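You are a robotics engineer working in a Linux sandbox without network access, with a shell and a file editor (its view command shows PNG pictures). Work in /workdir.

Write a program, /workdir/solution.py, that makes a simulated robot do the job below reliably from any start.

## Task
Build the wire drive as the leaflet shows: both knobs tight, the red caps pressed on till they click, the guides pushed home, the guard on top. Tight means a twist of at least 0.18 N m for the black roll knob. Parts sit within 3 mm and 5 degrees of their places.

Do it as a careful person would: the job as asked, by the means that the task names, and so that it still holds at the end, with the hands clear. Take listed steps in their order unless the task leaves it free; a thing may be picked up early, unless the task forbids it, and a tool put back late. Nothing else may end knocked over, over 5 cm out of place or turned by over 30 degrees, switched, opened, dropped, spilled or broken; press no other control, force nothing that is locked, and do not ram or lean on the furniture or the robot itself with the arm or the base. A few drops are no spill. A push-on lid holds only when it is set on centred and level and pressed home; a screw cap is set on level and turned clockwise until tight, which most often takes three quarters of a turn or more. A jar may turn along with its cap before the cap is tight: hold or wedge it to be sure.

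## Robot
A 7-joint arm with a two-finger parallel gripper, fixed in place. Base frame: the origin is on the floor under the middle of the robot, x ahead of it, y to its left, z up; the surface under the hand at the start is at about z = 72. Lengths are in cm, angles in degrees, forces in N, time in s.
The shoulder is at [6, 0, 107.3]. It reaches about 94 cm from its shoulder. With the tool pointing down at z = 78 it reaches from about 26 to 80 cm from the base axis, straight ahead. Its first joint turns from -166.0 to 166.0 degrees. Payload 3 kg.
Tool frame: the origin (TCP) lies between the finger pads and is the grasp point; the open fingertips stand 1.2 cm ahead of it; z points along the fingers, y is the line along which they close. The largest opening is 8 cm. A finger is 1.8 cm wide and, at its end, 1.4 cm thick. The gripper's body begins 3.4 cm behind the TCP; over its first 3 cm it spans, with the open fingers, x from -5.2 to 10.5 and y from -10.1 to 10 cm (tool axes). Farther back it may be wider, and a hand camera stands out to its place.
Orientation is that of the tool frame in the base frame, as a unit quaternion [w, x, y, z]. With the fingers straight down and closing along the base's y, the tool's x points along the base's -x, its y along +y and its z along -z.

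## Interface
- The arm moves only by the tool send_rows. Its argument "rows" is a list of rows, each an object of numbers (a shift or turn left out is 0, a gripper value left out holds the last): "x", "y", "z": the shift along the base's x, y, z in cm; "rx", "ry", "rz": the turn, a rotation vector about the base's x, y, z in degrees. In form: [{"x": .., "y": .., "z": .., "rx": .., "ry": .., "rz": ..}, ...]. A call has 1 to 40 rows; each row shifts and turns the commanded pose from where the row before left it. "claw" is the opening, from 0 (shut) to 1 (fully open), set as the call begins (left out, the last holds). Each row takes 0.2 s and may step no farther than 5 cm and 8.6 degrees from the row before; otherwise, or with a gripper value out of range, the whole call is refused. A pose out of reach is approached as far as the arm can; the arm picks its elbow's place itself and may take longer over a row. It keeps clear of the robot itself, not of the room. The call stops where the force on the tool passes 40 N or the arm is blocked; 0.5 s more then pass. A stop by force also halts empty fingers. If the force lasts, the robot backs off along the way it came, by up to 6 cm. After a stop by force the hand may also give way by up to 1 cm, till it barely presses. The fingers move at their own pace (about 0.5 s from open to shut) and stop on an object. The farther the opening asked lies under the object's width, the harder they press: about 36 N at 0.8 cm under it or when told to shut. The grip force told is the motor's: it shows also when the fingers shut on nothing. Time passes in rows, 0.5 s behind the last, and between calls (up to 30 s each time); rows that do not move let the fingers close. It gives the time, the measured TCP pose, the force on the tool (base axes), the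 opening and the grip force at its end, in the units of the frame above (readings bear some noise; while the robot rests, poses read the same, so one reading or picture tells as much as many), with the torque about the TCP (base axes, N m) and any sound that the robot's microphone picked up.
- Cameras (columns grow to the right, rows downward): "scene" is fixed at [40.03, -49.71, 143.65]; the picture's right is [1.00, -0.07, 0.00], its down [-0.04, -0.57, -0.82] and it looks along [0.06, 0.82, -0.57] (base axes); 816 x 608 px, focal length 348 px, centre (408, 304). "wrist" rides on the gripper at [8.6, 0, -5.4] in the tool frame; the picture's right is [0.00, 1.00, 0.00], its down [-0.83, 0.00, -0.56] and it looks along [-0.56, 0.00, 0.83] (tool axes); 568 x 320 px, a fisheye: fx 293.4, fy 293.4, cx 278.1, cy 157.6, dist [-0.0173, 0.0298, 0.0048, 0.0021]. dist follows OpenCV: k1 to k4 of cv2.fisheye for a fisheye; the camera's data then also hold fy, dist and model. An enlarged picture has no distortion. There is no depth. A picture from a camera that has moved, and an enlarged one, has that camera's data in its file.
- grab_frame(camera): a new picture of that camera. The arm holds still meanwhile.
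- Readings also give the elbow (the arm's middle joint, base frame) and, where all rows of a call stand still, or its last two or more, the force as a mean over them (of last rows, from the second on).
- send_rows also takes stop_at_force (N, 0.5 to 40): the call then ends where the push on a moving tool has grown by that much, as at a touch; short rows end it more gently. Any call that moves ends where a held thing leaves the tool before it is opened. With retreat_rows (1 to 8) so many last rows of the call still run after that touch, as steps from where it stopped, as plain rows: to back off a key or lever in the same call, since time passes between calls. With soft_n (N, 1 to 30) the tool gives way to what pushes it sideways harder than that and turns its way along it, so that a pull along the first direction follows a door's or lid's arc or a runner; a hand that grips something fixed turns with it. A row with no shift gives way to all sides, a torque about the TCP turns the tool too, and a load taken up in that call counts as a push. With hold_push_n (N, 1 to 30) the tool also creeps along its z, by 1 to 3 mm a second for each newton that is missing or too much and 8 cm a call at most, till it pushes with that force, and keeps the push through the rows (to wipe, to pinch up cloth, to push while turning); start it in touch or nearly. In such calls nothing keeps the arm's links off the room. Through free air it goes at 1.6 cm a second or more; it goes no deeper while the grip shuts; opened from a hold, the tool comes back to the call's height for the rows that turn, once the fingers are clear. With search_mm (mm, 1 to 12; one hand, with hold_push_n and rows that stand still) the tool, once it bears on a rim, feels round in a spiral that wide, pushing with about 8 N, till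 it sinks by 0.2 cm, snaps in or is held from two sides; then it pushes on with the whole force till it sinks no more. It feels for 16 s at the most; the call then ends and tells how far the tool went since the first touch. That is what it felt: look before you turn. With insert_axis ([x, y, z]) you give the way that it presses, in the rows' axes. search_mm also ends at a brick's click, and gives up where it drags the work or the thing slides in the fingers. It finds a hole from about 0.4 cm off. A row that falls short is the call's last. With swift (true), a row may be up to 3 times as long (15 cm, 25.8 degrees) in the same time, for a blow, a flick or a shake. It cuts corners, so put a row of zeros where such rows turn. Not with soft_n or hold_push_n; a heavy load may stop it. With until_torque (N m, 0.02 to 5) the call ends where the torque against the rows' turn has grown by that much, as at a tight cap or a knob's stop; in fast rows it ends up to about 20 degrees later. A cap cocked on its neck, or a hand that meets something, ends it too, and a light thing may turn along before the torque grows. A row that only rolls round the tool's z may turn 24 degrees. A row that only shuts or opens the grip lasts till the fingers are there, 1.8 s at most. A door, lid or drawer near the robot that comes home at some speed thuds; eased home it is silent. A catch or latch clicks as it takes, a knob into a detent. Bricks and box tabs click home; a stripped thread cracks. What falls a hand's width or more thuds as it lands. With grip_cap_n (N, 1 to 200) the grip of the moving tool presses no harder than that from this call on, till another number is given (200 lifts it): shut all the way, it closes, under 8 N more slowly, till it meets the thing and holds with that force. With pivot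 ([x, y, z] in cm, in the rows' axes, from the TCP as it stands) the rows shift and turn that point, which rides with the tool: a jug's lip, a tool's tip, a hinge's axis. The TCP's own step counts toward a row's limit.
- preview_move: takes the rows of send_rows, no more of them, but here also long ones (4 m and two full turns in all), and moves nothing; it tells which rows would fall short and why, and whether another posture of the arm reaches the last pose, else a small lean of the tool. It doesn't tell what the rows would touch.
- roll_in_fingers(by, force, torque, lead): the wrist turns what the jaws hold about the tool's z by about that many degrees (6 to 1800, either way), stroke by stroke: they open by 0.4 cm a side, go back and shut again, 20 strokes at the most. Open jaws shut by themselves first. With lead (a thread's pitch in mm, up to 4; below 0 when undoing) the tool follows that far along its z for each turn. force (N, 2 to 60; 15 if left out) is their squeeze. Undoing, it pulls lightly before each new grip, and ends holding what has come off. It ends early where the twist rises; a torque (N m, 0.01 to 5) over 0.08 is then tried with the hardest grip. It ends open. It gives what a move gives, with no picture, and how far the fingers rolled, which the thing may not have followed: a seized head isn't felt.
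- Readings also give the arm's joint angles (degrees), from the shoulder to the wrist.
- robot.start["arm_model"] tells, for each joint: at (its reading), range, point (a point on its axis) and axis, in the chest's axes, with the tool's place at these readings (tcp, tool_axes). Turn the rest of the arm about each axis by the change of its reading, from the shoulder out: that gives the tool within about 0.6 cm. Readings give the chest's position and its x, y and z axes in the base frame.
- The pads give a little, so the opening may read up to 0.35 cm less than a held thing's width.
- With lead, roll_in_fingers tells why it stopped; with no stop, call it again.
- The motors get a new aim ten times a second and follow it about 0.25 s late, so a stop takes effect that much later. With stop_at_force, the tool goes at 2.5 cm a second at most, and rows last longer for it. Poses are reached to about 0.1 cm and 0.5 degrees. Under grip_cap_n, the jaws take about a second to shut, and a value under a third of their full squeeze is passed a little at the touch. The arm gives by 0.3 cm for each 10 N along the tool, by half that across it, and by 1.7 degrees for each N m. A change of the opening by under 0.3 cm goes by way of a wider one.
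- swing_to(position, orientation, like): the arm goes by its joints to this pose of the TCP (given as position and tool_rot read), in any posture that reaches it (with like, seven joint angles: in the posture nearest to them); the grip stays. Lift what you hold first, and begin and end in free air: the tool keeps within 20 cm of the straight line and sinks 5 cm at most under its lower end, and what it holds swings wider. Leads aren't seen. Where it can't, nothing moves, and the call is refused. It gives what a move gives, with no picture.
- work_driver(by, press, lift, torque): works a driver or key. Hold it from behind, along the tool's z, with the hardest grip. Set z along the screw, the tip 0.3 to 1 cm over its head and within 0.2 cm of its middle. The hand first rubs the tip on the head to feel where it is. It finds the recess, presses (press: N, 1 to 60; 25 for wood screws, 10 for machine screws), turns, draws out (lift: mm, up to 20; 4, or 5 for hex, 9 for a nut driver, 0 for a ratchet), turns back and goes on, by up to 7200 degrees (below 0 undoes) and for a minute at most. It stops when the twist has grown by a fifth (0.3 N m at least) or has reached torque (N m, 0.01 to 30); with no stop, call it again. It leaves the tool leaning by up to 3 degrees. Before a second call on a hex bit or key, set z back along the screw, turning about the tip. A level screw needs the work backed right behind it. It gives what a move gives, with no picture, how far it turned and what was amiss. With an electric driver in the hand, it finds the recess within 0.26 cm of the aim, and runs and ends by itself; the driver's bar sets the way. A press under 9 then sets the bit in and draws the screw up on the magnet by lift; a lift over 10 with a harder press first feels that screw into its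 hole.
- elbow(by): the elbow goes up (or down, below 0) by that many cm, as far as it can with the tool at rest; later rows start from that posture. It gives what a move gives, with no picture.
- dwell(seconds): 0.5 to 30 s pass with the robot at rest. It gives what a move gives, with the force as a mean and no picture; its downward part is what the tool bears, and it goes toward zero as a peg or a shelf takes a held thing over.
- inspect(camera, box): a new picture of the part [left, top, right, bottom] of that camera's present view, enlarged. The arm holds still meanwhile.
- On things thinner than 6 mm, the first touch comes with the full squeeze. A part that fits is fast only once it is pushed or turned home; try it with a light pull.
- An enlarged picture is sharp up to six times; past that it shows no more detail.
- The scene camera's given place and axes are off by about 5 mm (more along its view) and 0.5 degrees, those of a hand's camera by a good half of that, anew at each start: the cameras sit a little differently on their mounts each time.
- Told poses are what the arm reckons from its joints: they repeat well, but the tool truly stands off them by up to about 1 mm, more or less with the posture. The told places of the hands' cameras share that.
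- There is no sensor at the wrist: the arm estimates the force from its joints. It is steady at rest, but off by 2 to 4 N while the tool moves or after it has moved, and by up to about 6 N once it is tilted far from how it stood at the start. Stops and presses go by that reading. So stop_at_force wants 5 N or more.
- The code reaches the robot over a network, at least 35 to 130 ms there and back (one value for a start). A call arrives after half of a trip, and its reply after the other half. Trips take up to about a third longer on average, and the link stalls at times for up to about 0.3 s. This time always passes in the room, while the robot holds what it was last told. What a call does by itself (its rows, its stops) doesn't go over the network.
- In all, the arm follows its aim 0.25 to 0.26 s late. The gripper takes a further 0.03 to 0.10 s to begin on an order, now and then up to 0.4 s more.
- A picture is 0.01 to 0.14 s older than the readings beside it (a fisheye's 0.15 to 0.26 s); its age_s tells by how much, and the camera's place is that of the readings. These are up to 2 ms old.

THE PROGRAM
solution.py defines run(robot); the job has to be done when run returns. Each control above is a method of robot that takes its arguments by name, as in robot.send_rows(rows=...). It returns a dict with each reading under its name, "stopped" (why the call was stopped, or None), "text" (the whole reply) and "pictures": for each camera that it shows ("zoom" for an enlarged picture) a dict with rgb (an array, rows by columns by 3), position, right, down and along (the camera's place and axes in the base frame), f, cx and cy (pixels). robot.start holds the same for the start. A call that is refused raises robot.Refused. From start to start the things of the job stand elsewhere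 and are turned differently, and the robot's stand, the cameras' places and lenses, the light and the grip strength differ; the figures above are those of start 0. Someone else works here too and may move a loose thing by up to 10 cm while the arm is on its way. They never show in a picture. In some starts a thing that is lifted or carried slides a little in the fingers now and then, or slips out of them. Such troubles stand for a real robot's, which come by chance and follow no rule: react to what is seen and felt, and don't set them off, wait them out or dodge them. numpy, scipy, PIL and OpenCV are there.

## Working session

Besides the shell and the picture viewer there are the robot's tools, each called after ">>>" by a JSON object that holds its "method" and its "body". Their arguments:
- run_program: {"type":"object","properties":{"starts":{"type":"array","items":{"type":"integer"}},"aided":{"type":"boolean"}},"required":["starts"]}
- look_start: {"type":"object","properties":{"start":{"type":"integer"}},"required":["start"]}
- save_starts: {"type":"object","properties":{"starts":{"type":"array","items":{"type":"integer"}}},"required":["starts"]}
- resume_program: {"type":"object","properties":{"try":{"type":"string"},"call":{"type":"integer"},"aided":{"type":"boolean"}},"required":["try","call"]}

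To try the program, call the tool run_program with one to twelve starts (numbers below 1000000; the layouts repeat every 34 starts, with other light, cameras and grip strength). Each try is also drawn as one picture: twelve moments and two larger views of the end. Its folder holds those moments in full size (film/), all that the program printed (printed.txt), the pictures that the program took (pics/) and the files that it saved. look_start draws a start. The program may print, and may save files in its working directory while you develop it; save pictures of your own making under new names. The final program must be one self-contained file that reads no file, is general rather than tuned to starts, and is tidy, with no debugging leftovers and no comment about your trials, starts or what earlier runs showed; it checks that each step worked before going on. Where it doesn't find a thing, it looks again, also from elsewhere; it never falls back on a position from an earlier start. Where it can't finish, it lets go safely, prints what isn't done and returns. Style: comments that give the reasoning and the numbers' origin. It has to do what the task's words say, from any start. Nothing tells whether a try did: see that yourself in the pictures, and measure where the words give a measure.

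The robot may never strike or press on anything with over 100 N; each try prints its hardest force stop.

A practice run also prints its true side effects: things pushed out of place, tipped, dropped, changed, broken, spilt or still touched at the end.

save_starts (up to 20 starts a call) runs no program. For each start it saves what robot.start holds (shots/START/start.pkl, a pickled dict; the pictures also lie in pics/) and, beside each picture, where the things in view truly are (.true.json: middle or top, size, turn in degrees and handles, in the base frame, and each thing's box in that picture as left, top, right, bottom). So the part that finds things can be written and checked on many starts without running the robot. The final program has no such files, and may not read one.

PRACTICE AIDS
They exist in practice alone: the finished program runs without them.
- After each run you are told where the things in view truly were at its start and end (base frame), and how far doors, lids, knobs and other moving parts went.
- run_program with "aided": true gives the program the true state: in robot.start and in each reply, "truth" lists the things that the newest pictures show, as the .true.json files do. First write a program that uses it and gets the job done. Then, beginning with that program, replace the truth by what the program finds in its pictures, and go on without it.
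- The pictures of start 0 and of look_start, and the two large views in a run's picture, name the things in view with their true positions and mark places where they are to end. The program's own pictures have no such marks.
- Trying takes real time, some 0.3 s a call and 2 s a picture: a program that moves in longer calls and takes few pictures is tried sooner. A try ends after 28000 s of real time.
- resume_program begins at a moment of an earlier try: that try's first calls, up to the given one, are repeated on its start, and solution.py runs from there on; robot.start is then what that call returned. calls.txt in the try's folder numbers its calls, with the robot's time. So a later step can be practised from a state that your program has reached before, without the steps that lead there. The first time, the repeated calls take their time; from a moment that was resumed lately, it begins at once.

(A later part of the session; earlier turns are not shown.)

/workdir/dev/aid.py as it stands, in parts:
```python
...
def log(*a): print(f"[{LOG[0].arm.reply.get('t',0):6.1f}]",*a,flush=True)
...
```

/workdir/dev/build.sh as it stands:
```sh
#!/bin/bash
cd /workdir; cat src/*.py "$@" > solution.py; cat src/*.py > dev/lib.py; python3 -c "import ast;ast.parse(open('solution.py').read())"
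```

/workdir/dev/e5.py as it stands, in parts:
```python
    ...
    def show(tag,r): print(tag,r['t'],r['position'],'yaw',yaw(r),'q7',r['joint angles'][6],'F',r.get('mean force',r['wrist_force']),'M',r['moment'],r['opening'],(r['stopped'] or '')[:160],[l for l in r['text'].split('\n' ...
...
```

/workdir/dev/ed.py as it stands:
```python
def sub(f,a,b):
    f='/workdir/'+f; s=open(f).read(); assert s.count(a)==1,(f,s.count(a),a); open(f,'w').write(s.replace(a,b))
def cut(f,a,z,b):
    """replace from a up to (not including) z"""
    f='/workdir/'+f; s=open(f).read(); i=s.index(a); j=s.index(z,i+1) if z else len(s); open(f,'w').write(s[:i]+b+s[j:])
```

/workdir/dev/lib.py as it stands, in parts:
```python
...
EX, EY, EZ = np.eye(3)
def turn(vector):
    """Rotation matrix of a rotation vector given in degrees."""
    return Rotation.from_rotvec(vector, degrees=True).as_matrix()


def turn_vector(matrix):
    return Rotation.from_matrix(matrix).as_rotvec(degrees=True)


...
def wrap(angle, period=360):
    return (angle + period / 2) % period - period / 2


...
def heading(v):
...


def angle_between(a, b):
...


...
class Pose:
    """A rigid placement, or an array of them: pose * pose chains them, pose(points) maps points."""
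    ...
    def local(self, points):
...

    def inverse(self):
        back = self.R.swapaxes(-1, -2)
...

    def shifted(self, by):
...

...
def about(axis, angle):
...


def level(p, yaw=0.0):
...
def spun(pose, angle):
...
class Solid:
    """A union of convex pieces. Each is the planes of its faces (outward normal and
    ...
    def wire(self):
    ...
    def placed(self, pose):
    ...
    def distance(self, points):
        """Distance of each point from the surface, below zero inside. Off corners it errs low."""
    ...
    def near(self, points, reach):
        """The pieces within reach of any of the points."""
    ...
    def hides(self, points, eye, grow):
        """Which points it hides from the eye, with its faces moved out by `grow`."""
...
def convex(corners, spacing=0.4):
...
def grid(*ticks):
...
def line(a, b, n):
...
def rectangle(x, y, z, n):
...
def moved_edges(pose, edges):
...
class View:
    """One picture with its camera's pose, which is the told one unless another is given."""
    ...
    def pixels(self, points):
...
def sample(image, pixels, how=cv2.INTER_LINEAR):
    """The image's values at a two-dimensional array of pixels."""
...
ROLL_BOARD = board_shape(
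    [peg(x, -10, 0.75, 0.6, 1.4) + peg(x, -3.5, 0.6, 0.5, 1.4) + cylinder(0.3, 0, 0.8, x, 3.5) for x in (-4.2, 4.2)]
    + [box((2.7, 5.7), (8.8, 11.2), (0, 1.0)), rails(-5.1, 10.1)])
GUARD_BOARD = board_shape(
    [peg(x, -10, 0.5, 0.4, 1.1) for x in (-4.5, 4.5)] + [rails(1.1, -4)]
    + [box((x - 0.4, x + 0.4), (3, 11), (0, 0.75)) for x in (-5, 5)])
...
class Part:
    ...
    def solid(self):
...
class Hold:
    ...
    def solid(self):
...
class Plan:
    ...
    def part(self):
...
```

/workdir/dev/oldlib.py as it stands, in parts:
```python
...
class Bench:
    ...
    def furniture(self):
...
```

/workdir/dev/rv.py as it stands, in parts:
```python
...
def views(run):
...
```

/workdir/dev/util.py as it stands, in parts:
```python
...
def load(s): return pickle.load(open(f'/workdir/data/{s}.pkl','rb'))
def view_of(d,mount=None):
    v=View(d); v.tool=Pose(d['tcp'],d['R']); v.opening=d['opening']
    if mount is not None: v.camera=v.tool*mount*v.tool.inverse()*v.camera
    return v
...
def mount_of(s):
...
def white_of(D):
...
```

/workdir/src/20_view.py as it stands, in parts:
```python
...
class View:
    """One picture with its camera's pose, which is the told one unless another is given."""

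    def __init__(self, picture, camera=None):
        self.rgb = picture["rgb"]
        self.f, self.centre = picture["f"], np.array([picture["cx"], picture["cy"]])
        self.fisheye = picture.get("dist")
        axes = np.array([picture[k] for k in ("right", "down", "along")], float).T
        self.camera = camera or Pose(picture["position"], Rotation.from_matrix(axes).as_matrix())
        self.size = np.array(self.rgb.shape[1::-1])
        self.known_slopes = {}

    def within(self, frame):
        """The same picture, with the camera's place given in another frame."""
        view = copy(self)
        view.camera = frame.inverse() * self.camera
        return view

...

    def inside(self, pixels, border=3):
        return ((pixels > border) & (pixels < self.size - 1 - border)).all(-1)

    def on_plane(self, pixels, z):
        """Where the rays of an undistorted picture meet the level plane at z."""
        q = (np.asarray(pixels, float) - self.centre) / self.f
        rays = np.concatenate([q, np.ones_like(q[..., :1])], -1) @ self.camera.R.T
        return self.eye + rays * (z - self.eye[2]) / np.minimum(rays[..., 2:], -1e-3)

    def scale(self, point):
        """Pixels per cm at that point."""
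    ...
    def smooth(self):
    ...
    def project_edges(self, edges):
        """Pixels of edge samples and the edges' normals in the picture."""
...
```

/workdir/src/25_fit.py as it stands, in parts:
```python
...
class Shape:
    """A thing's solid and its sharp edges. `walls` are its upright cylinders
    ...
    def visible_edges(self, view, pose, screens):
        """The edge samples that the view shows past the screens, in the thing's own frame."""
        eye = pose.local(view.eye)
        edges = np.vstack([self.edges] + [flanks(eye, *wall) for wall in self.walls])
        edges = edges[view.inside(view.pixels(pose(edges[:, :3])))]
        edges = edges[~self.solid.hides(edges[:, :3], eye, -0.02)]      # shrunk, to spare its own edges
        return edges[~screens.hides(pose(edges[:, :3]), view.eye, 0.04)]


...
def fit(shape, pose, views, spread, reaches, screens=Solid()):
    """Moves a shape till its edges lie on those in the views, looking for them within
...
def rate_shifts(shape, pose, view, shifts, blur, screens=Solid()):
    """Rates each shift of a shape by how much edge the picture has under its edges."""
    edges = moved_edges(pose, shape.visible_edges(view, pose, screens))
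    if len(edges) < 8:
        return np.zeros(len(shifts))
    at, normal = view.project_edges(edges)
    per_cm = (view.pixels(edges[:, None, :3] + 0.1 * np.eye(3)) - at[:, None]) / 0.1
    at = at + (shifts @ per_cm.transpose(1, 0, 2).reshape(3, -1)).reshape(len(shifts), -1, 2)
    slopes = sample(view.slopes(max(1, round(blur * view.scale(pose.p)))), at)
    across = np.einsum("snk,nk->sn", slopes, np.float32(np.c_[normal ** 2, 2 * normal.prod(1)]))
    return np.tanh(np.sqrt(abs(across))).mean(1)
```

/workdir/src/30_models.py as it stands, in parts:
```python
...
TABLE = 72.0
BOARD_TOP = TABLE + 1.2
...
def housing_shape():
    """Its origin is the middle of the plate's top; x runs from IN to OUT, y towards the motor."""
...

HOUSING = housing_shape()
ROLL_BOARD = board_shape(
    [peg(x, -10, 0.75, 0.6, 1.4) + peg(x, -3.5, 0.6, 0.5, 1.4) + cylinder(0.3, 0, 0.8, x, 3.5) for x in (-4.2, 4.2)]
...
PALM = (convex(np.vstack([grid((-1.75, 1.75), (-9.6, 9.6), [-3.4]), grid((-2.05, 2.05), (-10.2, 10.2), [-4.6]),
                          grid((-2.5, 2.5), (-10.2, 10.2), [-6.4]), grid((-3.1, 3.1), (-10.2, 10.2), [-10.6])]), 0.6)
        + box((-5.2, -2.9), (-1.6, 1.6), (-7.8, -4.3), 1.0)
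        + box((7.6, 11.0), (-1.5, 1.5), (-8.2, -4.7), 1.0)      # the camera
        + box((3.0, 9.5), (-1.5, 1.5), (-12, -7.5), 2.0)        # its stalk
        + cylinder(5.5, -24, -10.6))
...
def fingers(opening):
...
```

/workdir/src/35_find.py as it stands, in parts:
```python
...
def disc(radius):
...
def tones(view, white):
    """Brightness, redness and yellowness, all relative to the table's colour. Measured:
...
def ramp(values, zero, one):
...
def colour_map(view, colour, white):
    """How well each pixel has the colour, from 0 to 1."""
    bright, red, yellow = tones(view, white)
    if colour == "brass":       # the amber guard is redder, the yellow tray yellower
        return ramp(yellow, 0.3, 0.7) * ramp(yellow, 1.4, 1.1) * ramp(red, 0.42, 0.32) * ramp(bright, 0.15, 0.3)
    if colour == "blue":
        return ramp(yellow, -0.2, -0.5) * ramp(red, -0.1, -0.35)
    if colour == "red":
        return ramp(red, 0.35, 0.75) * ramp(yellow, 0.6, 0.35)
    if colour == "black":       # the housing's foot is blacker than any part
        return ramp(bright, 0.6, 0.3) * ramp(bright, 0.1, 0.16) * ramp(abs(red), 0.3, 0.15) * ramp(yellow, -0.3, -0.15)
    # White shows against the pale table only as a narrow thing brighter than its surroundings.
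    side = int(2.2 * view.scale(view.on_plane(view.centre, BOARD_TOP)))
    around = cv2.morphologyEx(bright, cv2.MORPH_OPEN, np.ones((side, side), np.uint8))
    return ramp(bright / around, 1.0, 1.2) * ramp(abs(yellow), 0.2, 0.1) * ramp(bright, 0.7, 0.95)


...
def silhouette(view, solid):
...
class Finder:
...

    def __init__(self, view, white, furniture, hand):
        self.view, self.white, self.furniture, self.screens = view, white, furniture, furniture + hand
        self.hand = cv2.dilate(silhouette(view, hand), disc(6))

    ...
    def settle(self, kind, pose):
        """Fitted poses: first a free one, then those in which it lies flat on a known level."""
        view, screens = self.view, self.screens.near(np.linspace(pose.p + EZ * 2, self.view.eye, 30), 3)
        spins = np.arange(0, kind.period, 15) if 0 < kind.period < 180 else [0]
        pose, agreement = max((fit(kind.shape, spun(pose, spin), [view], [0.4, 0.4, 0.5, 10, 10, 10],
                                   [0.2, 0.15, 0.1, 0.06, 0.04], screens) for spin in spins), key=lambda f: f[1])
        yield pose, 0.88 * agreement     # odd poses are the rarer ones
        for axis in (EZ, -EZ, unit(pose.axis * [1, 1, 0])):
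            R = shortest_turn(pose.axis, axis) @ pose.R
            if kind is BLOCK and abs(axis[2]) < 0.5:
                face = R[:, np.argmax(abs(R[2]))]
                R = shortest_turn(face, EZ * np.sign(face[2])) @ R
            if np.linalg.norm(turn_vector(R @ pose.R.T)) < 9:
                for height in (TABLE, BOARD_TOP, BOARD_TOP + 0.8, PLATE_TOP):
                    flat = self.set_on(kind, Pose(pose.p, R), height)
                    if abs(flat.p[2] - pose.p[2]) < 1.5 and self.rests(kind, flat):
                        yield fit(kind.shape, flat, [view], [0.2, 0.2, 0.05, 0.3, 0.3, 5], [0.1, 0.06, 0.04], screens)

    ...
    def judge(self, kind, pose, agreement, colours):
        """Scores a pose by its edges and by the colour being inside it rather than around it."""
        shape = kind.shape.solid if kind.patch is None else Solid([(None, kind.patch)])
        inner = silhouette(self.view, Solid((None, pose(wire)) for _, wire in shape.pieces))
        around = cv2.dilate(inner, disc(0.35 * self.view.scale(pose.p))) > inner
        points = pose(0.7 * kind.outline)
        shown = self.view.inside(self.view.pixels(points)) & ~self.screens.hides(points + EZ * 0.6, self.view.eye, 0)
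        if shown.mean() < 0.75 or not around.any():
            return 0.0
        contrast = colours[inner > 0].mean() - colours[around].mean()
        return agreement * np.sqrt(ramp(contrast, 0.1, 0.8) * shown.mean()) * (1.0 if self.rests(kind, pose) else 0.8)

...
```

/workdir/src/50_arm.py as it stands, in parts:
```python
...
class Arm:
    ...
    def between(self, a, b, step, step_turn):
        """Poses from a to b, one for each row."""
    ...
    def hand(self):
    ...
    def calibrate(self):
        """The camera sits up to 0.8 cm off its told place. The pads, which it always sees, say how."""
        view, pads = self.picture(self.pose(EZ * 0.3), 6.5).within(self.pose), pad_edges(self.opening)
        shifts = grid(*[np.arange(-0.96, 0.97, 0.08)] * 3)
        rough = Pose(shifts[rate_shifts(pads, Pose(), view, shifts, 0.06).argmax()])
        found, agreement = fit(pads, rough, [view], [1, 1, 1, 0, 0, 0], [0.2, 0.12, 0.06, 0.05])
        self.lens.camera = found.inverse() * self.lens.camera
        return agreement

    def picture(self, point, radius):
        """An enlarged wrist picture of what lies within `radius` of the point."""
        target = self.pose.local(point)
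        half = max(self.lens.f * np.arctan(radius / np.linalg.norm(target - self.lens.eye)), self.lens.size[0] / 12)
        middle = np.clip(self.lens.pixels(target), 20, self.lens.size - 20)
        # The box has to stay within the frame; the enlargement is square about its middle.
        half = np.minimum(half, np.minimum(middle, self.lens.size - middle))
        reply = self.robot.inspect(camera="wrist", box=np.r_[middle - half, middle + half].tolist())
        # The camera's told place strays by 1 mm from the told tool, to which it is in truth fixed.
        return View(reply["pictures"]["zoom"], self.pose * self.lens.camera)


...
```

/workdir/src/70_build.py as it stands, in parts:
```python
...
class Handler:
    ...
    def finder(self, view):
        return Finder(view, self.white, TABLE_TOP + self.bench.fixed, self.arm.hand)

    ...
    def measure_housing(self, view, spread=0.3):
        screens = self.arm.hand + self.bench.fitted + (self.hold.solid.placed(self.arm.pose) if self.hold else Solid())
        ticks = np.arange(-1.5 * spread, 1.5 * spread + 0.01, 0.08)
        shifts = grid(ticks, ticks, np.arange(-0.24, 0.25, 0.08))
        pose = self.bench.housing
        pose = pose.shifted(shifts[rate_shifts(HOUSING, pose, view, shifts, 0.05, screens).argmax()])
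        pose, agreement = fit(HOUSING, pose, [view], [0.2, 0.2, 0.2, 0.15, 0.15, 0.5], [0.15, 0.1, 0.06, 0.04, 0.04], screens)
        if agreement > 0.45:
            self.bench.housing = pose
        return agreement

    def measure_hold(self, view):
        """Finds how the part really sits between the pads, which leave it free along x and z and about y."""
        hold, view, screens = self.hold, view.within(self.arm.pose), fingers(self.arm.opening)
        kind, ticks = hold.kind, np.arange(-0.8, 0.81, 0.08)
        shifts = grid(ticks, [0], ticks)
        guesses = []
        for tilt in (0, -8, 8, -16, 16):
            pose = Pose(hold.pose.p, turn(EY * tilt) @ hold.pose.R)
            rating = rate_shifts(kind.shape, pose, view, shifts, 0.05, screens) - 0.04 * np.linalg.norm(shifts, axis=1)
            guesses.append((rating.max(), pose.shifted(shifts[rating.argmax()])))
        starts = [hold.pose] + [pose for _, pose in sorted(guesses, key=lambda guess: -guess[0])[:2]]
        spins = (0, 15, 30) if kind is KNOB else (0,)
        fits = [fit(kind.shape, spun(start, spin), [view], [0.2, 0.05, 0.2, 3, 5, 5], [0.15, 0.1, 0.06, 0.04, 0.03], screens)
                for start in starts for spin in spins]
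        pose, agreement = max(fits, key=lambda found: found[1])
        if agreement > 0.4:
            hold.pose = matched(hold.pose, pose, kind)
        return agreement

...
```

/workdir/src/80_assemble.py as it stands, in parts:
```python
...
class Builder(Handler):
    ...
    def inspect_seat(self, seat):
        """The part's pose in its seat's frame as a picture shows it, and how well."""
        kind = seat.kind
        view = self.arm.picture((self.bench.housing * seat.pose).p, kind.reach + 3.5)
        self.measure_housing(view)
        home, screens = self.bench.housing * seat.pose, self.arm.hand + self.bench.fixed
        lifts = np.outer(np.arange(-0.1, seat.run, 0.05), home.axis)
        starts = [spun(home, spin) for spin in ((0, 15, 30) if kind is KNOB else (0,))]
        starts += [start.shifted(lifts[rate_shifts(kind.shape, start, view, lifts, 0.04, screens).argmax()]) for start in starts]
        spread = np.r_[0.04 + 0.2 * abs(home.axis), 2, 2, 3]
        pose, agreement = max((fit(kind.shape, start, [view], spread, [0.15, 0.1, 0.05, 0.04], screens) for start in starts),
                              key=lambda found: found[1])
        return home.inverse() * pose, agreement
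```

View /workdir/v/g.jpg

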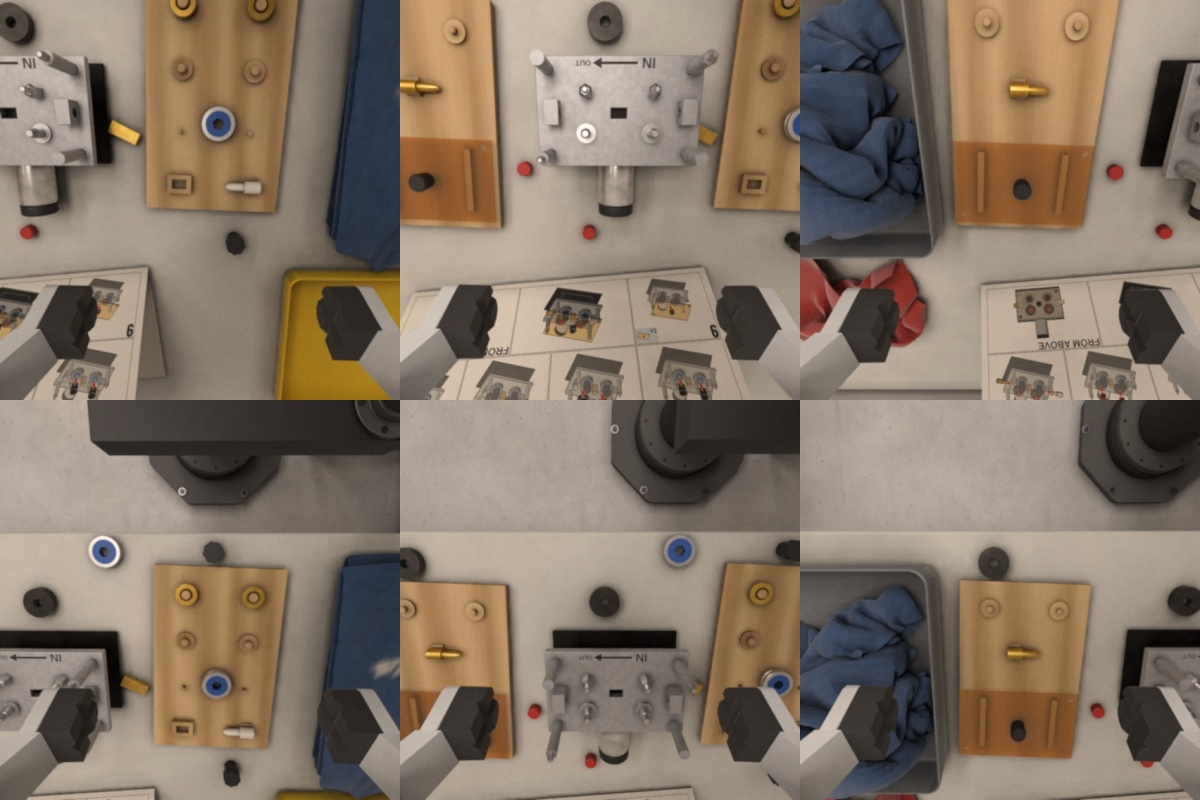

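```bash
cd /workdir && cat >> dev/util.py <<'E'
import json
def truth_of(s):
    T=[]
    for c in ('scene','wrist'):
        try: t=json.load(open(f'/workdir/shots/{s}/pics/000_{c}.true.json'))
        except FileNotFoundError: continue
        T+=[u for u in (t if isinstance(t,list) else t['things']) if not any(u['name']==w['name'] and u['centre']==w['centre'] for w in T)]
    return T
def start_of(s): return pickle.load(open(f'/workdir/shots/{s}/start.pkl','rb'))
def named(T,n): return next((t for t in T if n in t['name']),None)
E
cat > dev/t8.py <<'E'
from util import *
rows=[]
for s in range(34):
    T=truth_of(s); A,B,L,H,G=(named(T,n) for n in('roll board','guard board','leaflet','housing','amber'))
    F=level(G['centre'],round(G['yaw']/45)*45)
    def rel(t): return [*F.local(t['centre'])[:2],wrap(t['yaw']-F.yaw)] if t else [np.nan]*3
    rows.append([*F.p[:2],F.yaw,wrap(G['yaw']-F.yaw),*rel(A),*rel(B),*rel(L),*rel(dict(centre=level(H['centre'],H['yaw'])([0,-2.85,0]),yaw=H['yaw']))])
R=np.array(rows); print('G x y F yaw | A | B | L | H'); print(np.nanmin(R,0).round(1)); print(np.nanmax(R,0).round(1)); print(np.isnan(R).sum(0)); print(R[:,-1].round(0))
D=load(46); L=named(D['truth'],'leaflet'); print(L)
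P=level([*L['centre'][:2],72],L['yaw'])*Pose([0,-9.65,0],about(EX,63.2))
g=grid(np.arange(32,-2,-.08),np.arange(-23,23,.08))[:,::-1]; pts=P(np.c_[g,0*g[:,0]])
ims=[]
for v in [View(D['start']['pictures']['scene']),view_of(D['s2'],mount_of(46))]:
    ims.append(sample(v.rgb,v.pixels(pts).reshape(425,575,2),cv2.INTER_CUBIC))
cv2.imwrite('/workdir/v/g.jpg',np.hstack(ims)[...,::-1])
E
cd dev && python3 t8.py
```

```text
G x y F yaw | A | B | L | H
[  36.5  -46.6  -90.    -9.   -46.6  -11.    -3.    -1.2   -7.    -9.     nan    nan    nan  -28.9  -11.6 -176. ]
[ 89.6  75.9   0.    8.  -43.   -4.7   6.    0.3  -6.9   3.    nan   nan   nan -19.3   2.7 179. ]
[ 0  0  0  0 17 17 17 23 23 23 34 34 34  0  0  0]
[   1.   86.   -1.  -24.   -2.  -86.  179.   -2.    0.   82.  -11.  -94.    0.  110.    2.  -86.  161.  -93.    5.  -94.   14.    0.    1.    1. -176.    0.  -89.    0.
 -113.    0.    3.    0.    0.    5.]
{'name': 'wire drive leaflet', 'centre': [31.3, 82.9, 85.3], 'size': [42.0, 19.3, 26.5], 'yaw': 6.0, 'tilt': 0, 'foot_top_z': [72.0, 98.5]}/workdir/dev/t8.py:8: RuntimeWarning: All-NaN slice encountered
  R=np.array(rows); print('G x y F yaw | A | B | L | H'); print(np.nanmin(R,0).round(1)); print(np.nanmax(R,0).round(1)); print(np.isnan(R).sum(0)); print(R[:,-1].round(0))
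```

View /workdir/v/g.jpg

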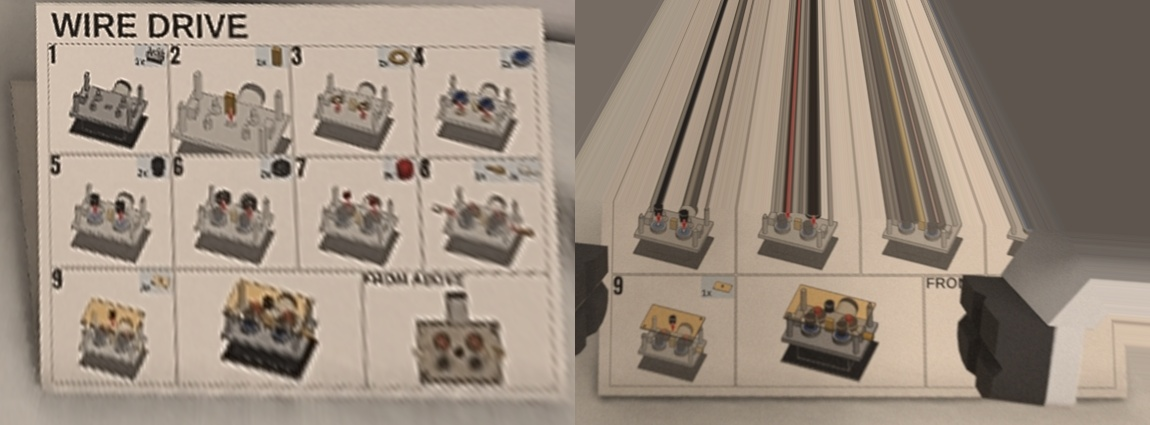

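```bash
cd /workdir/dev && python3 - <<'E'
from ed import *
cut('src/25_fit.py','    at, normal = view.project_edges(edges)\n    per_cm','    across = np.einsum','''    normal = view.project_edges(edges)[1]
    slopes = sample(view.slopes(max(1, round(blur * view.scale(pose.p)))), view.shifted_pixels(edges[:, :3], shifts))
''')
sub('src/20_view.py','''    def inside(self, pixels, border=3):''','''    def shifted_pixels(self, points, shifts):
        """The points' pixels in an undistorted picture, with a row for each shift."""
        x, y, z = np.float32(self.camera.local(points).T[:, None]) + np.float32(shifts @ self.camera.R).T[..., None]
        zoom = np.float32(self.f) / np.maximum(z, 1e-3)
        return np.stack([x * zoom, y * zoom], -1) + np.float32(self.centre)

    def inside(self, pixels, border=3):''')
sub('src/20_view.py','''    """One picture with its camera's pose, which is the told one unless another is given."""

    def __init__(self, picture, camera=None):
        self.rgb = picture["rgb"]''','''    """One picture with its camera's pose (the told one unless another is given) and the hand in it."""

    def __init__(self, picture, camera=None, hand=Solid()):
        self.rgb, self.hand = picture["rgb"], hand''')
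sub('src/20_view.py','view.camera = frame.inverse() * self.camera','view.camera, view.hand = frame.inverse() * self.camera, self.hand.placed(frame.inverse())')
sub('src/50_arm.py','return View(reply["pictures"]["zoom"], self.pose * self.lens.camera)','return View(reply["pictures"]["zoom"], self.pose * self.lens.camera, self.hand)')
sub('src/25_fit.py','return edges[~screens.hides(pose(edges[:, :3]), view.eye, 0.04)]','return edges[~(screens + view.hand).hides(pose(edges[:, :3]), view.eye, 0.04)]')
sub('src/50_arm.py','''        shifts = grid(*[np.arange(-0.96''','''        view.hand = Solid()
        shifts = grid(*[np.arange(-0.96''')
sub('src/35_find.py','''    def __init__(self, view, white, furniture, hand):
        self.view, self.white, self.furniture, self.screens = view, white, furniture, furniture + hand
        self.hand = cv2.dilate(silhouette(view, hand), disc(6))''','''    def __init__(self, view, white, furniture):
        self.view, self.white, self.furniture = view, white, furniture
        self.hand = cv2.dilate(silhouette(view, view.hand), disc(6))''')
sub('src/35_find.py','self.screens.near(','self.furniture.near(')
sub('src/35_find.py','shown = self.view.inside(self.view.pixels(points)) & ~self.screens.hides(points + EZ * 0.6, self.view.eye, 0)','shown = self.view.shows(points + EZ * 0.6, self.furniture)')
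sub('src/20_view.py','''    def on_plane(self''','''    def shows(self, points, screens=Solid(), border=3):
        return self.inside(self.pixels(points), border) & ~(screens + self.hand).hides(points, self.eye, 0)

    def on_plane(self''')
sub('src/70_build.py','TABLE_TOP + self.bench.fixed, self.arm.hand)','TABLE_TOP + self.bench.fixed)')
sub('src/70_build.py','screens = self.arm.hand + self.bench.fitted +','screens = self.bench.fitted +')
sub('src/70_build.py','hold, view, screens = self.hold, view.within(self.arm.pose), fingers(self.arm.opening)','hold, view = self.hold, view.within(self.arm.pose)')
sub('src/70_build.py','rate_shifts(kind.shape, pose, view, shifts, 0.05, screens) - 0.04','rate_shifts(kind.shape, pose, view, shifts, 0.05) - 0.04')
sub('src/70_build.py','[0.15, 0.1, 0.06, 0.04, 0.03], screens)','[0.15, 0.1, 0.06, 0.04, 0.03])')
sub('src/80_assemble.py','self.arm.hand + self.bench.fixed','self.bench.fixed')
sub('src/30_models.py','HOUSING = housing_shape()\n','''def leaflet_shape():
    """Its origin is the middle of its foot. The sheet leans back from there, on a prop."""
    ruled = [((-20.1, y), (20.1, y)) for y in (0.9, 9.9, 18.9)] + [((x, 0.9), (x, 27.9)) for x in (-20.1, -10.05, 20.1)]
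    ruled += [((x, 9.9), (x, 27.9)) for x in (0, 10.05)] + [((5, 0.9), (5, 9.9))]
    edges = [rectangle((-21, 21), (0, 30), 0, 24)] + [line([*a, 0], [*b, 0], 12) for a, b in ruled]
    tent = convex(np.vstack([grid((-21, 21), (0.2, 19.3), [0]), grid((-21, 21), [14.2], [LEAFLET_HEIGHT])]), 2)
    return Shape([moved_edges(SHEET, np.vstack(edges))], solids=[tent])


LEAFLET_HEIGHT = 26.5
SHEET = Pose([0, 0, 0.2], turn(EX * 62))
LEAFLET = leaflet_shape()
HOUSING = housing_shape()
''')
E
cat > ../src/40_survey.py <<'E'


# ---------------------------------------------------------------------------
# Finding the large things
# ---------------------------------------------------------------------------

BOARD_OFFSET = 22.0     # from the table's frame to either board


def table_colour(views):
    """The table fills most of a picture's pale, bright part."""
    pixels = np.vstack([view.rgb[::4, ::4].reshape(-1, 3) for view in views]).astype(float)
    pale = pixels.min(1) > 0.65 * pixels.max(1)
    return np.median(pixels[pale & (pixels.mean(1) >= np.median(pixels[pale].mean(1)))], 0)


def wood_map(view, white):
    """Takes in the amber guard, but not the yellow tray or the red cloth."""
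    bright, red, yellow = tones(view, white)
    return ramp(yellow, 0.08, 0.2) * ramp(yellow, 1.1, 0.85) * ramp(red, 0.03, 0.12) * ramp(red - yellow, 0.2, 0.05) * ramp(bright, 0.2, 0.3)


def find_table(scene):
    """A frame between the two boards, x from the roll board to the guard board, and how well they show.
    It is sought in plans of 1 cm cells: wood at the boards but not around them, the dark housing between."""
    white, ticks = table_colour([scene]), np.arange(-110, 111)
    cells = grid(ticks, ticks, [BOARD_TOP])
    pixels = scene.pixels(cells).reshape(len(ticks), -1, 2)
    wood, dark = (sample(np.float32(image), pixels) * scene.inside(pixels).astype(np.float32)
                  for image in (wood_map(scene, white), ramp(tones(scene, white)[0], 0.7, 0.3)))
    options = []
    for yaw in range(0, 360, 3):
        u, v, _ = abs(level([0, 0, 0], yaw).local(grid(np.arange(-38, 39), np.arange(-38, 39), [0]))).T.reshape(3, 77, 77)
        outside = np.maximum(abs(u - BOARD_OFFSET) - 8.5, v - 13.5)
        rating = sum(weight * cv2.filter2D(image, -1, np.float32(mask / mask.sum())) for weight, image, mask in (
            (1, wood, outside < 0), (-1, wood, (outside > 0) & (outside < 4)), (0.3, dark, np.hypot(u, v) < 10)))
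        rating = np.where(abs(wrap(heading(cells) - yaw - 90)) < 60, rating.ravel(), -1)      # y points away
        options.append((rating.max(), yaw, cells[rating.argmax()]))
    rating, yaw, middle = max(options, key=lambda option: option[0])
    return level([*middle[:2], TABLE], yaw), rating


def find_shape(shape, around, reach, yaws, views, screens=Solid(), step=0.4):
    """Finds a level thing by its edges, within reach of a pose and turned from it by about one of the yaws."""
    ticks = np.arange(-reach, reach + 0.01, step)
    shifts, guesses = grid(ticks, ticks, [0]), []
    for yaw in yaws:
        pose = spun(around, yaw)
        rating = sum(rate_shifts(shape, pose, view, shifts, 0.4 * step, screens) for view in views)
        guesses.append((rating.max(), pose.shifted(shifts[rating.argmax()])))
    return max((refine(shape, pose, views, screens) for _, pose in sorted(guesses, key=lambda guess: -guess[0])[:5]),
               key=lambda found: found[1])


def refine(shape, pose, views, screens=Solid()):
    return fit(shape, pose, views, [1, 1, 0.2, 0.2, 0.2, 5], [0.8, 0.5, 0.3, 0.2, 0.12, 0.1], screens)


def find_leaflet(table, views):
    """Its eleven drawings are darker than the paper between them; its ruled lines then give the exact place."""
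    drawings = np.vstack([grid((-15, -5, 5, 15), (14, 23), [0]), grid((-15, -2.5, 12.5), [5.2], [0])])
    paper = np.vstack([grid((-20, -10, 0, 10, 20), (12, 16, 21, 25), [0]), grid((-20, -10, 5, 20), (3, 7), [0])])
    shifts, guesses = grid(np.arange(-25, 25), np.arange(8, 40, 0.7), [0]) @ table.R.T, []
    shades = [cv2.GaussianBlur(np.log(view.smooth.mean(2)), (0, 0), 1.0 * view.scale(table(EY * 25))) for view in views]
    masks = [np.float32(np.pad(1 - silhouette(view, view.hand)[1:-1, 1:-1], 1)) for view in views]
    for yaw in range(-30, 31, 3):
        sheet, rating = spun(table, yaw) * SHEET, 0
        for view, shade, mask in zip(views, shades, masks):
            means, counts = [], []
            for spots in (paper, drawings):
                pixels = view.shifted_pixels(sheet(spots), shifts)
                seen = sample(mask, pixels)
                means.append((sample(shade, pixels) * seen).sum(1) / (seen.sum(1) + 1e-6))
                counts.append(seen.mean(1))
            rating = rating + np.minimum(means[0] - means[1], 0.3) * np.minimum(*counts)
        guesses.append((rating.max(), spun(table, yaw).shifted(shifts[rating.argmax()])))
    return max((refine(LEAFLET, pose, views[1:]) for _, pose in sorted(guesses, key=lambda guess: -guess[0])[:5]),
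               key=lambda found: found[1])


def find_clutter(table, views, white, known):
    """Columns (x, y, top) on a 1 cm grid over the large things beside the boards, such as a bin or cloths.
    A place is free if any picture shows bare table or wood behind it."""
    u, v = np.arange(-56, 57), np.arange(-24, 36)
    columns = []
    bare = [np.float32(np.maximum(wood_map(view, white), colour_map(view, "table", white))) for view in views]
    for height, top in ((1, 4.3), (5.5, 8.5)):
        points = table(grid(u, v, [height]))
        taken, seen = known.distance(points) > 1, False
        for view, image in zip(views, bare):
            shown = view.shows(points, known)
            taken &= ~shown | (sample(image, view.pixels(points[None]))[0] < 0.5)
            seen |= shown
        taken = (taken & seen).reshape(len(u), -1) & (abs(u) > BOARD_OFFSET + 4)[:, None]
        large = cv2.morphologyEx(np.uint8(taken), cv2.MORPH_OPEN, disc(3))
        columns.append(points[large.ravel() > 0] + EZ * (top - height))
    return np.vstack(columns)
E
python3 - <<'E'
from ed import *
sub('src/35_find.py','''    # White shows against''','''    if colour == "table":
        return ramp(bright, 0.5, 0.65) * ramp(abs(red), 0.2, 0.12) * ramp(abs(yellow), 0.25, 0.15)
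    # White shows against''')
sub('dev/util.py',"v=View(d); v.tool=Pose(d['tcp'],d['R']); v.opening=d['opening']","v=View(d); v.tool=Pose(d['tcp'],d['R']); v.opening=d['opening']; v.hand=(fingers(v.opening)+Solid(PALM.pieces[:1])).placed(v.tool)")
E
./build.sh; cat > t9.py <<'E'
from util import *
out=[]
for s in range(34):
    T=truth_of(s); G=named(T,'amber'); F=level(G['centre'],round(G['yaw']/45)*45)*Pose([-22,-7,0])
    t=time.time(); P,r=find_table(View(start_of(s)['pictures']['scene'])); d=F.local(P.p)
    out.append(f"{s}:({d[0]:.0f},{d[1]:.0f},{wrap(P.yaw-F.yaw):.0f}) {r:.2f}")
print(' | '.join(out), time.time()-t)
E
python3 t9.py
```

```text
0:(0,-2,3) 0.98 | 1:(1,-0,0) 0.85 | 2:(0,-2,0) 0.96 | 3:(44,-0,0) 0.70 | 4:(-2,-0,0) 0.72 | 5:(2,0,0) 0.84 | 6:(-1,-2,6) 0.78 | 7:(0,-1,3) 0.89 | 8:(2,0,0) 0.80 | 9:(-1,-0,0) 0.93 | 10:(-2,0,0) 0.89 | 11:(-0,1,-3) 0.83 | 12:(-0,-1,3) 0.79 | 13:(-1,0,0) 0.88 | 14:(-0,-0,3) 0.93 | 15:(-2,-0,0) 0.90 | 16:(-0,-1,0) 0.95 | 17:(0,1,-3) 0.79 | 18:(1,-2,3) 0.85 | 19:(-2,1,0) 0.93 | 20:(1,1,0) 0.85 | 21:(-1,0,0) 0.83 | 22:(-1,-1,0) 0.86 | 23:(-0,-1,3) 0.88 | 24:(0,-2,6) 0.91 | 25:(-0,0,0) 0.96 | 26:(-2,-0,0) 0.75 | 27:(-0,-0,0) 0.90 | 28:(1,-1,3) 0.88 | 29:(-0,-2,3) 0.90 | 30:(-2,1,0) 1.01 | 31:(-2,-1,0) 0.93 | 32:(0,-0,0) 0.79 | 33:(-1,2,-3) 0.87 1.0005900859832764
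```

```bash
cd /workdir/dev && python3 - <<'E'
from util import *
ims=[]
for s in (3,4):
    v=View(start_of(s)['pictures']['scene']); w=wood_map(v,table_colour([v])); G=named(truth_of(s),'amber'); c=v.pixels(np.array(G['centre'])).astype(int)
    x0=np.clip(c[0]-230,0,816-400); y0=np.clip(c[1]-140,0,608-260)
    ims.append(np.hstack([v.rgb[y0:y0+260,x0:x0+400],np.repeat((255*w[y0:y0+260,x0:x0+400,None]).astype(np.uint8),3,2)]))
cv2.imwrite('/workdir/v/g.jpg',np.vstack(ims)[...,::-1])
E
```

```text
(no output)
```

View /workdir/v/g.jpg

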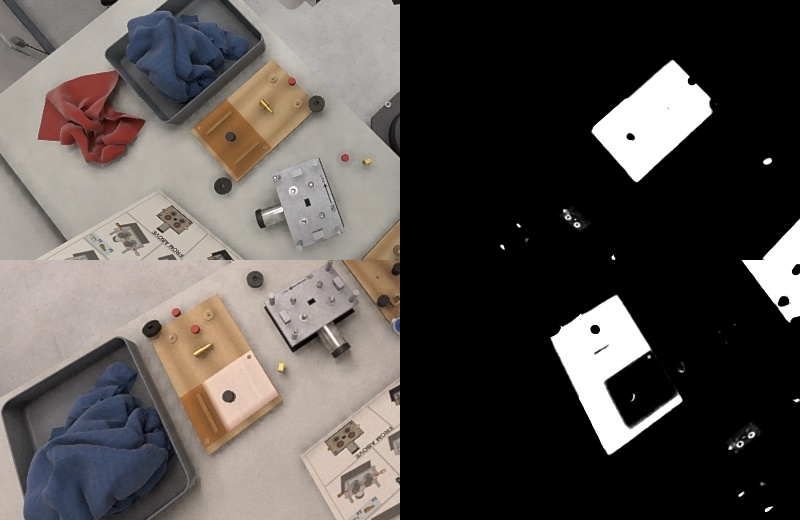

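```bash
cd /workdir/dev && python3 - <<'E'
from ed import *
cut('src/40_survey.py','def find_table(scene):','    options = []','''def find_table(views):
    """A frame between the two boards, x from the roll board to the guard board. It is sought
    in a plan of 1 cm cells, as the place with wood at both boards and none around them."""
    ticks, wood = np.arange(-110, 111), 0
    cells = grid(ticks, ticks, [BOARD_TOP])
    for view in views:
        pixels = view.pixels(cells).reshape(len(ticks), -1, 2)
        wood = np.maximum(wood, sample(np.float32(wood_map(view, table_colour([view]))), pixels) * view.inside(pixels))
''')
cut('src/40_survey.py','        rating = sum(weight * cv2','        rating = np.where(abs(wrap','''        rating = cv2.filter2D(wood, -1, np.select([outside < 0, outside < 4], [1.0, -1.0]))
''')
sub('src/40_survey.py','''    rating, yaw, middle = max(options, key=lambda option: option[0])
    return level([*middle[:2], TABLE], yaw), rating''','''    _, yaw, middle = max(options, key=lambda option: option[0])
    return level([*middle[:2], TABLE], yaw)''')
sub('dev/t9.py',"P,r=find_table(View(start_of(s)['pictures']['scene']))","P=find_table([View(p) for p in start_of(s)['pictures'].values()])")
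sub('dev/t9.py'," {r:.2f}","")
E
./build.sh; python3 t9.py; cat > t10.py <<'E'
from util import *
ims=[]
for s in (36,37,42,44,46,52):
    D=load(s); T=D['truth']; V=[view_of(D[f's{i}'],mount_of(s)) for i in range(6)]; scene=View(D['start']['pictures']['scene']); white=table_colour(V)
    def err(P,n,off=(0,0,0)):
        t=named(T,n)
        if not t: return 'no truth'
        Q=level(t['centre'],t['yaw'])*Pose(off); d=Q.local(P.p); return f"({d[0]:.1f},{d[1]:.1f},{wrap(P.yaw-Q.yaw):.1f}; z{P.p[2]:.2f} tilt{angle_between(P.axis,EZ):.1f})"
    t0=time.time(); F=find_table([scene]+V); t1=time.time()
    A,a=find_shape(ROLL_BOARD,F*Pose([-22,0,1.2]),5,range(-12,13,2),V[:2]); B,b=find_shape(GUARD_BOARD,F*Pose([22,0,1.2]),5,range(-12,13,2),V[4:]); t2=time.time()
    H,h=find_shape(HOUSING,F*Pose([0,0,6.2]),12,range(0,360,6),V[2:3],step=.5); t3=time.time()
    L,l=find_leaflet(F,[scene,V[1],V[2],V[5]]); t4=time.time()
    known=ROLL_BOARD.solid.placed(A)+GUARD_BOARD.solid.placed(B)+HOUSING.solid.placed(H)+LEAFLET.solid.placed(L)
    C=find_clutter(F,V,white,known); t5=time.time()
    print(s,'A',err(A,'roll board'),round(a,2),'B',err(B,'guard board'),round(b,2),'\n   H',err(H,'housing',(0,-2.85,0)),round(h,2),'L',err(L,'leaflet',(0,-9.65,0)),round(l,2),F.local(L.p).round(0),np.diff([t0,t1,t2,t3,t4,t5]).round(1),white.round(),white_of(D))
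    g=grid(np.arange(36,-26,-.2),np.arange(-58,58,.2))[:,::-1]; pts=F(np.c_[g,0*g[:,0]]); best=np.full(len(pts),1e9); im=np.zeros((len(pts),3),np.uint8)
    for v in V:
        px=v.pixels(pts); d=np.where(v.shows(pts),np.linalg.norm(px-v.centre,axis=1),1e9); c=sample(v.rgb,px.reshape(310,580,2)).reshape(-1,3); im[d<best]=c[d<best]; best=np.minimum(best,d)
    im=im.reshape(310,580,3).copy()
    def dot_(P,col):
        for q in F.local(P): cv2.circle(im,(int((q[0]+58)*5),int((36-q[1])*5)),1,col,-1)
    dot_(C[C[:,2]<78],(255,255,0)); dot_(C[C[:,2]>78]+.4,(255,0,255)); dot_(known.wire[::3],(0,255,0)); ims.append(im)
cv2.imwrite('/workdir/v/g.jpg',np.vstack([np.hstack(ims[i:i+2]) for i in (0,2,4)])[...,::-1])
E
python3 t10.py
```

```text
0:(-0,-1,0) | 1:(1,-0,0) | 2:(-0,-2,0) | 3:(-4,-0,0) | 4:(-2,-0,0) | 5:(1,0,0) | 6:(-0,-2,6) | 7:(0,-1,3) | 8:(0,0,0) | 9:(-1,-0,0) | 10:(-2,0,0) | 11:(-0,1,-3) | 12:(-1,-1,3) | 13:(-1,-1,0) | 14:(-0,-0,0) | 15:(-0,-0,0) | 16:(-0,-1,0) | 17:(0,1,-3) | 18:(-0,-3,3) | 19:(-2,1,0) | 20:(1,-0,0) | 21:(-1,0,0) | 22:(-1,-0,0) | 23:(-0,-2,3) | 24:(2,-2,3) | 25:(-0,0,0) | 26:(0,-0,0) | 27:(-0,-0,0) | 28:(-0,-1,3) | 29:(-0,-2,3) | 30:(-1,2,0) | 31:(-0,-1,0) | 32:(1,0,0) | 33:(-1,2,-3) 0.5333206653594971
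36 A (0.1,0.2,-0.0; z73.09 tilt0.0) 0.89 B (0.1,0.1,0.3; z73.19 tilt0.1) 0.75 
   H (0.2,0.0,-0.0; z78.24 tilt0.1) 0.84 L (0.2,0.0,1.8; z72.02 tilt0.0) 0.54 [-3. 26.  0.] [0.6 0.5 4.3 0.5 1. ] [203. 183. 173.] [193. 173. 163.]
37 A (-0.0,0.0,-0.2; z73.07 tilt0.0) 0.93 B (-0.0,0.0,0.4; z73.02 tilt0.1) 0.84 
   H (0.1,-0.0,0.5; z78.16 tilt0.1) 0.78 L (-0.2,-0.5,-2.1; z71.94 tilt0.0) 0.54 [ 9. 23. -0.] [0.6 0.4 4.4 0.5 1.1] [203. 189. 178.] [198. 185. 173.]
42 A (0.2,-0.0,-0.1; z72.94 tilt0.1) 0.91 B (0.1,-0.0,0.1; z72.90 tilt0.1) 0.83 
   H (0.1,-0.0,-0.3; z78.14 tilt0.1) 0.83 L (0.1,-0.1,0.5; z71.86 tilt0.1) 0.69 [14. 20. -0.] [0.4 0.3 4.1 0.5 1. ] [208. 206. 195.] [198. 196. 185.]
44 A (-0.1,-0.0,0.2; z73.07 tilt0.1) 0.85 B (-0.1,0.1,0.2; z72.98 tilt0.0) 0.73 
   H (0.1,-0.1,-0.0; z78.13 tilt0.0) 0.79 L (0.0,-0.2,1.6; z71.94 tilt0.0) 0.69 [-4. 26. -0.] [0.5 0.4 4.1 0.4 1.1] [145. 137. 127.] [137. 130. 119.]
46 A (-0.0,0.2,-0.3; z73.06 tilt0.0) 0.77 B (-0.0,0.1,-0.2; z72.86 tilt0.1) 0.86 
   H (-0.0,-0.0,0.1; z78.17 tilt0.1) 0.79 L (-0.2,-0.1,-0.9; z71.94 tilt0.0) 0.72 [ 8. 23. -0.] [0.6 0.4 4.3 0.5 1.1] [175. 161. 147.] [166. 153. 138.]
52 A (-0.2,0.1,0.1; z72.99 tilt0.1) 0.9 B (-0.2,0.1,0.1; z72.99 tilt0.0) 0.77 
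   H (-0.1,0.0,-0.2; z78.13 tilt0.0) 0.8 L (-0.0,-1.3,-0.5; z71.84 tilt0.0) 0.29 [ 0. 19. -0.] [0.6 0.4 4.2 0.5 1.2] [182. 172. 158.] [168. 158. 144.]
```

View /workdir/v/g.jpg

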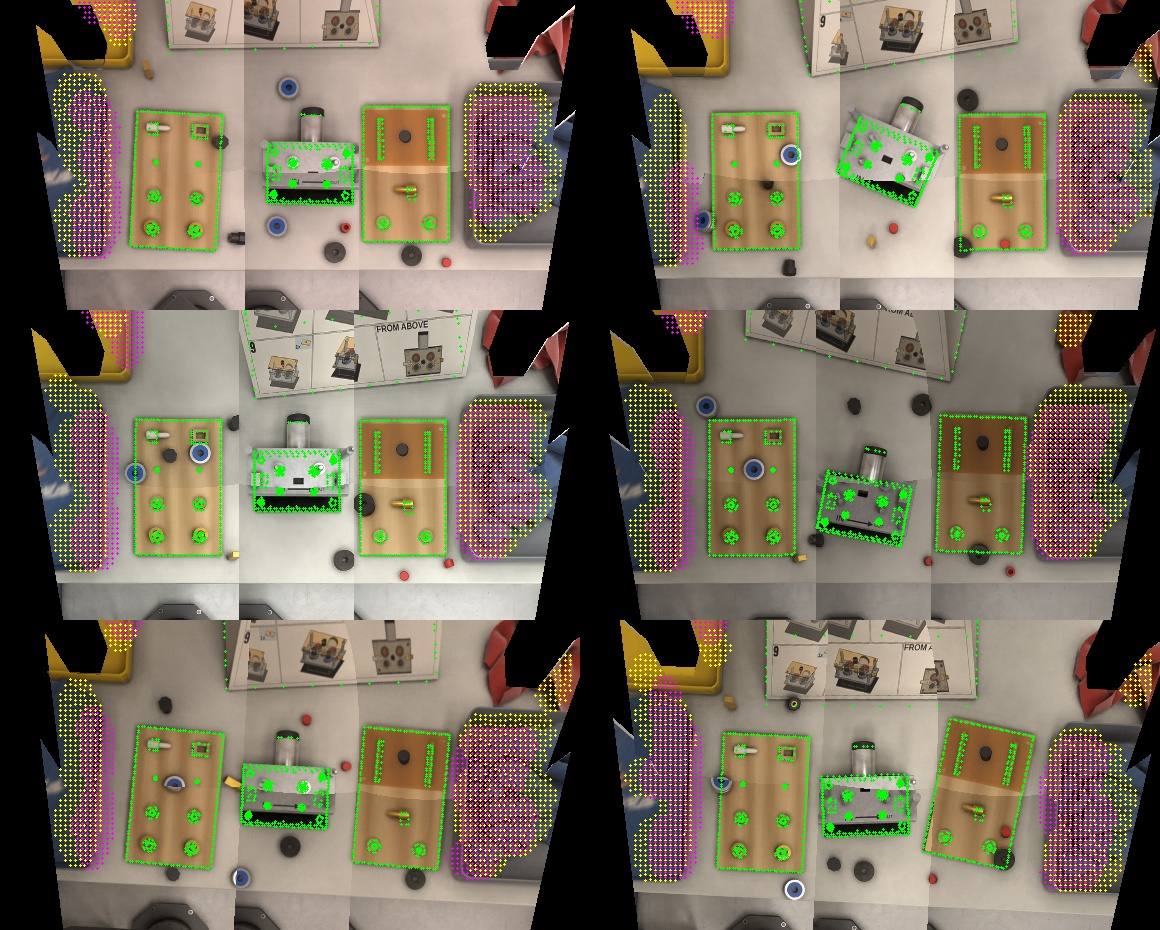

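```bash
cd /workdir/dev && cat > t11.py <<'E'
from util import *
import lib
for s in (36,37,42,44,46,52):
    D=load(s); T=D['truth']; V=[view_of(D[f's{i}'],mount_of(s)) for i in (1,2,5)]; t=named(T,'leaflet'); Q=level([*t['centre'][:2],72],t['yaw'])*Pose([0,-9.65,0])
    P,a=max((fit(LEAFLET,Q*Pose([0,dy,0],about(EX,da)),V,[.5,.5,.3,3,.2,2],[.3,.2,.12,.1,.08]) for dy in (-.3,0,.3) for da in (-2,0,2)),key=lambda f:f[1])
    d=Q.inverse()*P; print(s,round(a,2),d.p.round(2),turn_vector(d.R).round(1))
E
python3 t11.py
```

```text
36 0.91 [ 0.1  -0.13  0.21] [-2.3 -0.2 -0.7]
37 0.83 [ 0.05 -0.08 -0.11] [-3.5  0.2  0.8]
42 0.85 [ 0.06 -0.31  0.  ] [-2.5  0.  -0.1]
44 0.79 [-0.01 -0.2  -0.04] [-2.4 -0.1  0.3]
46 0.78 [ 0.04 -0.28  0.06] [-3.   0.1 -0.1]
52 0.83 [-0.03 -0.15  0.14] [-1.9  0.1  0.2]
```

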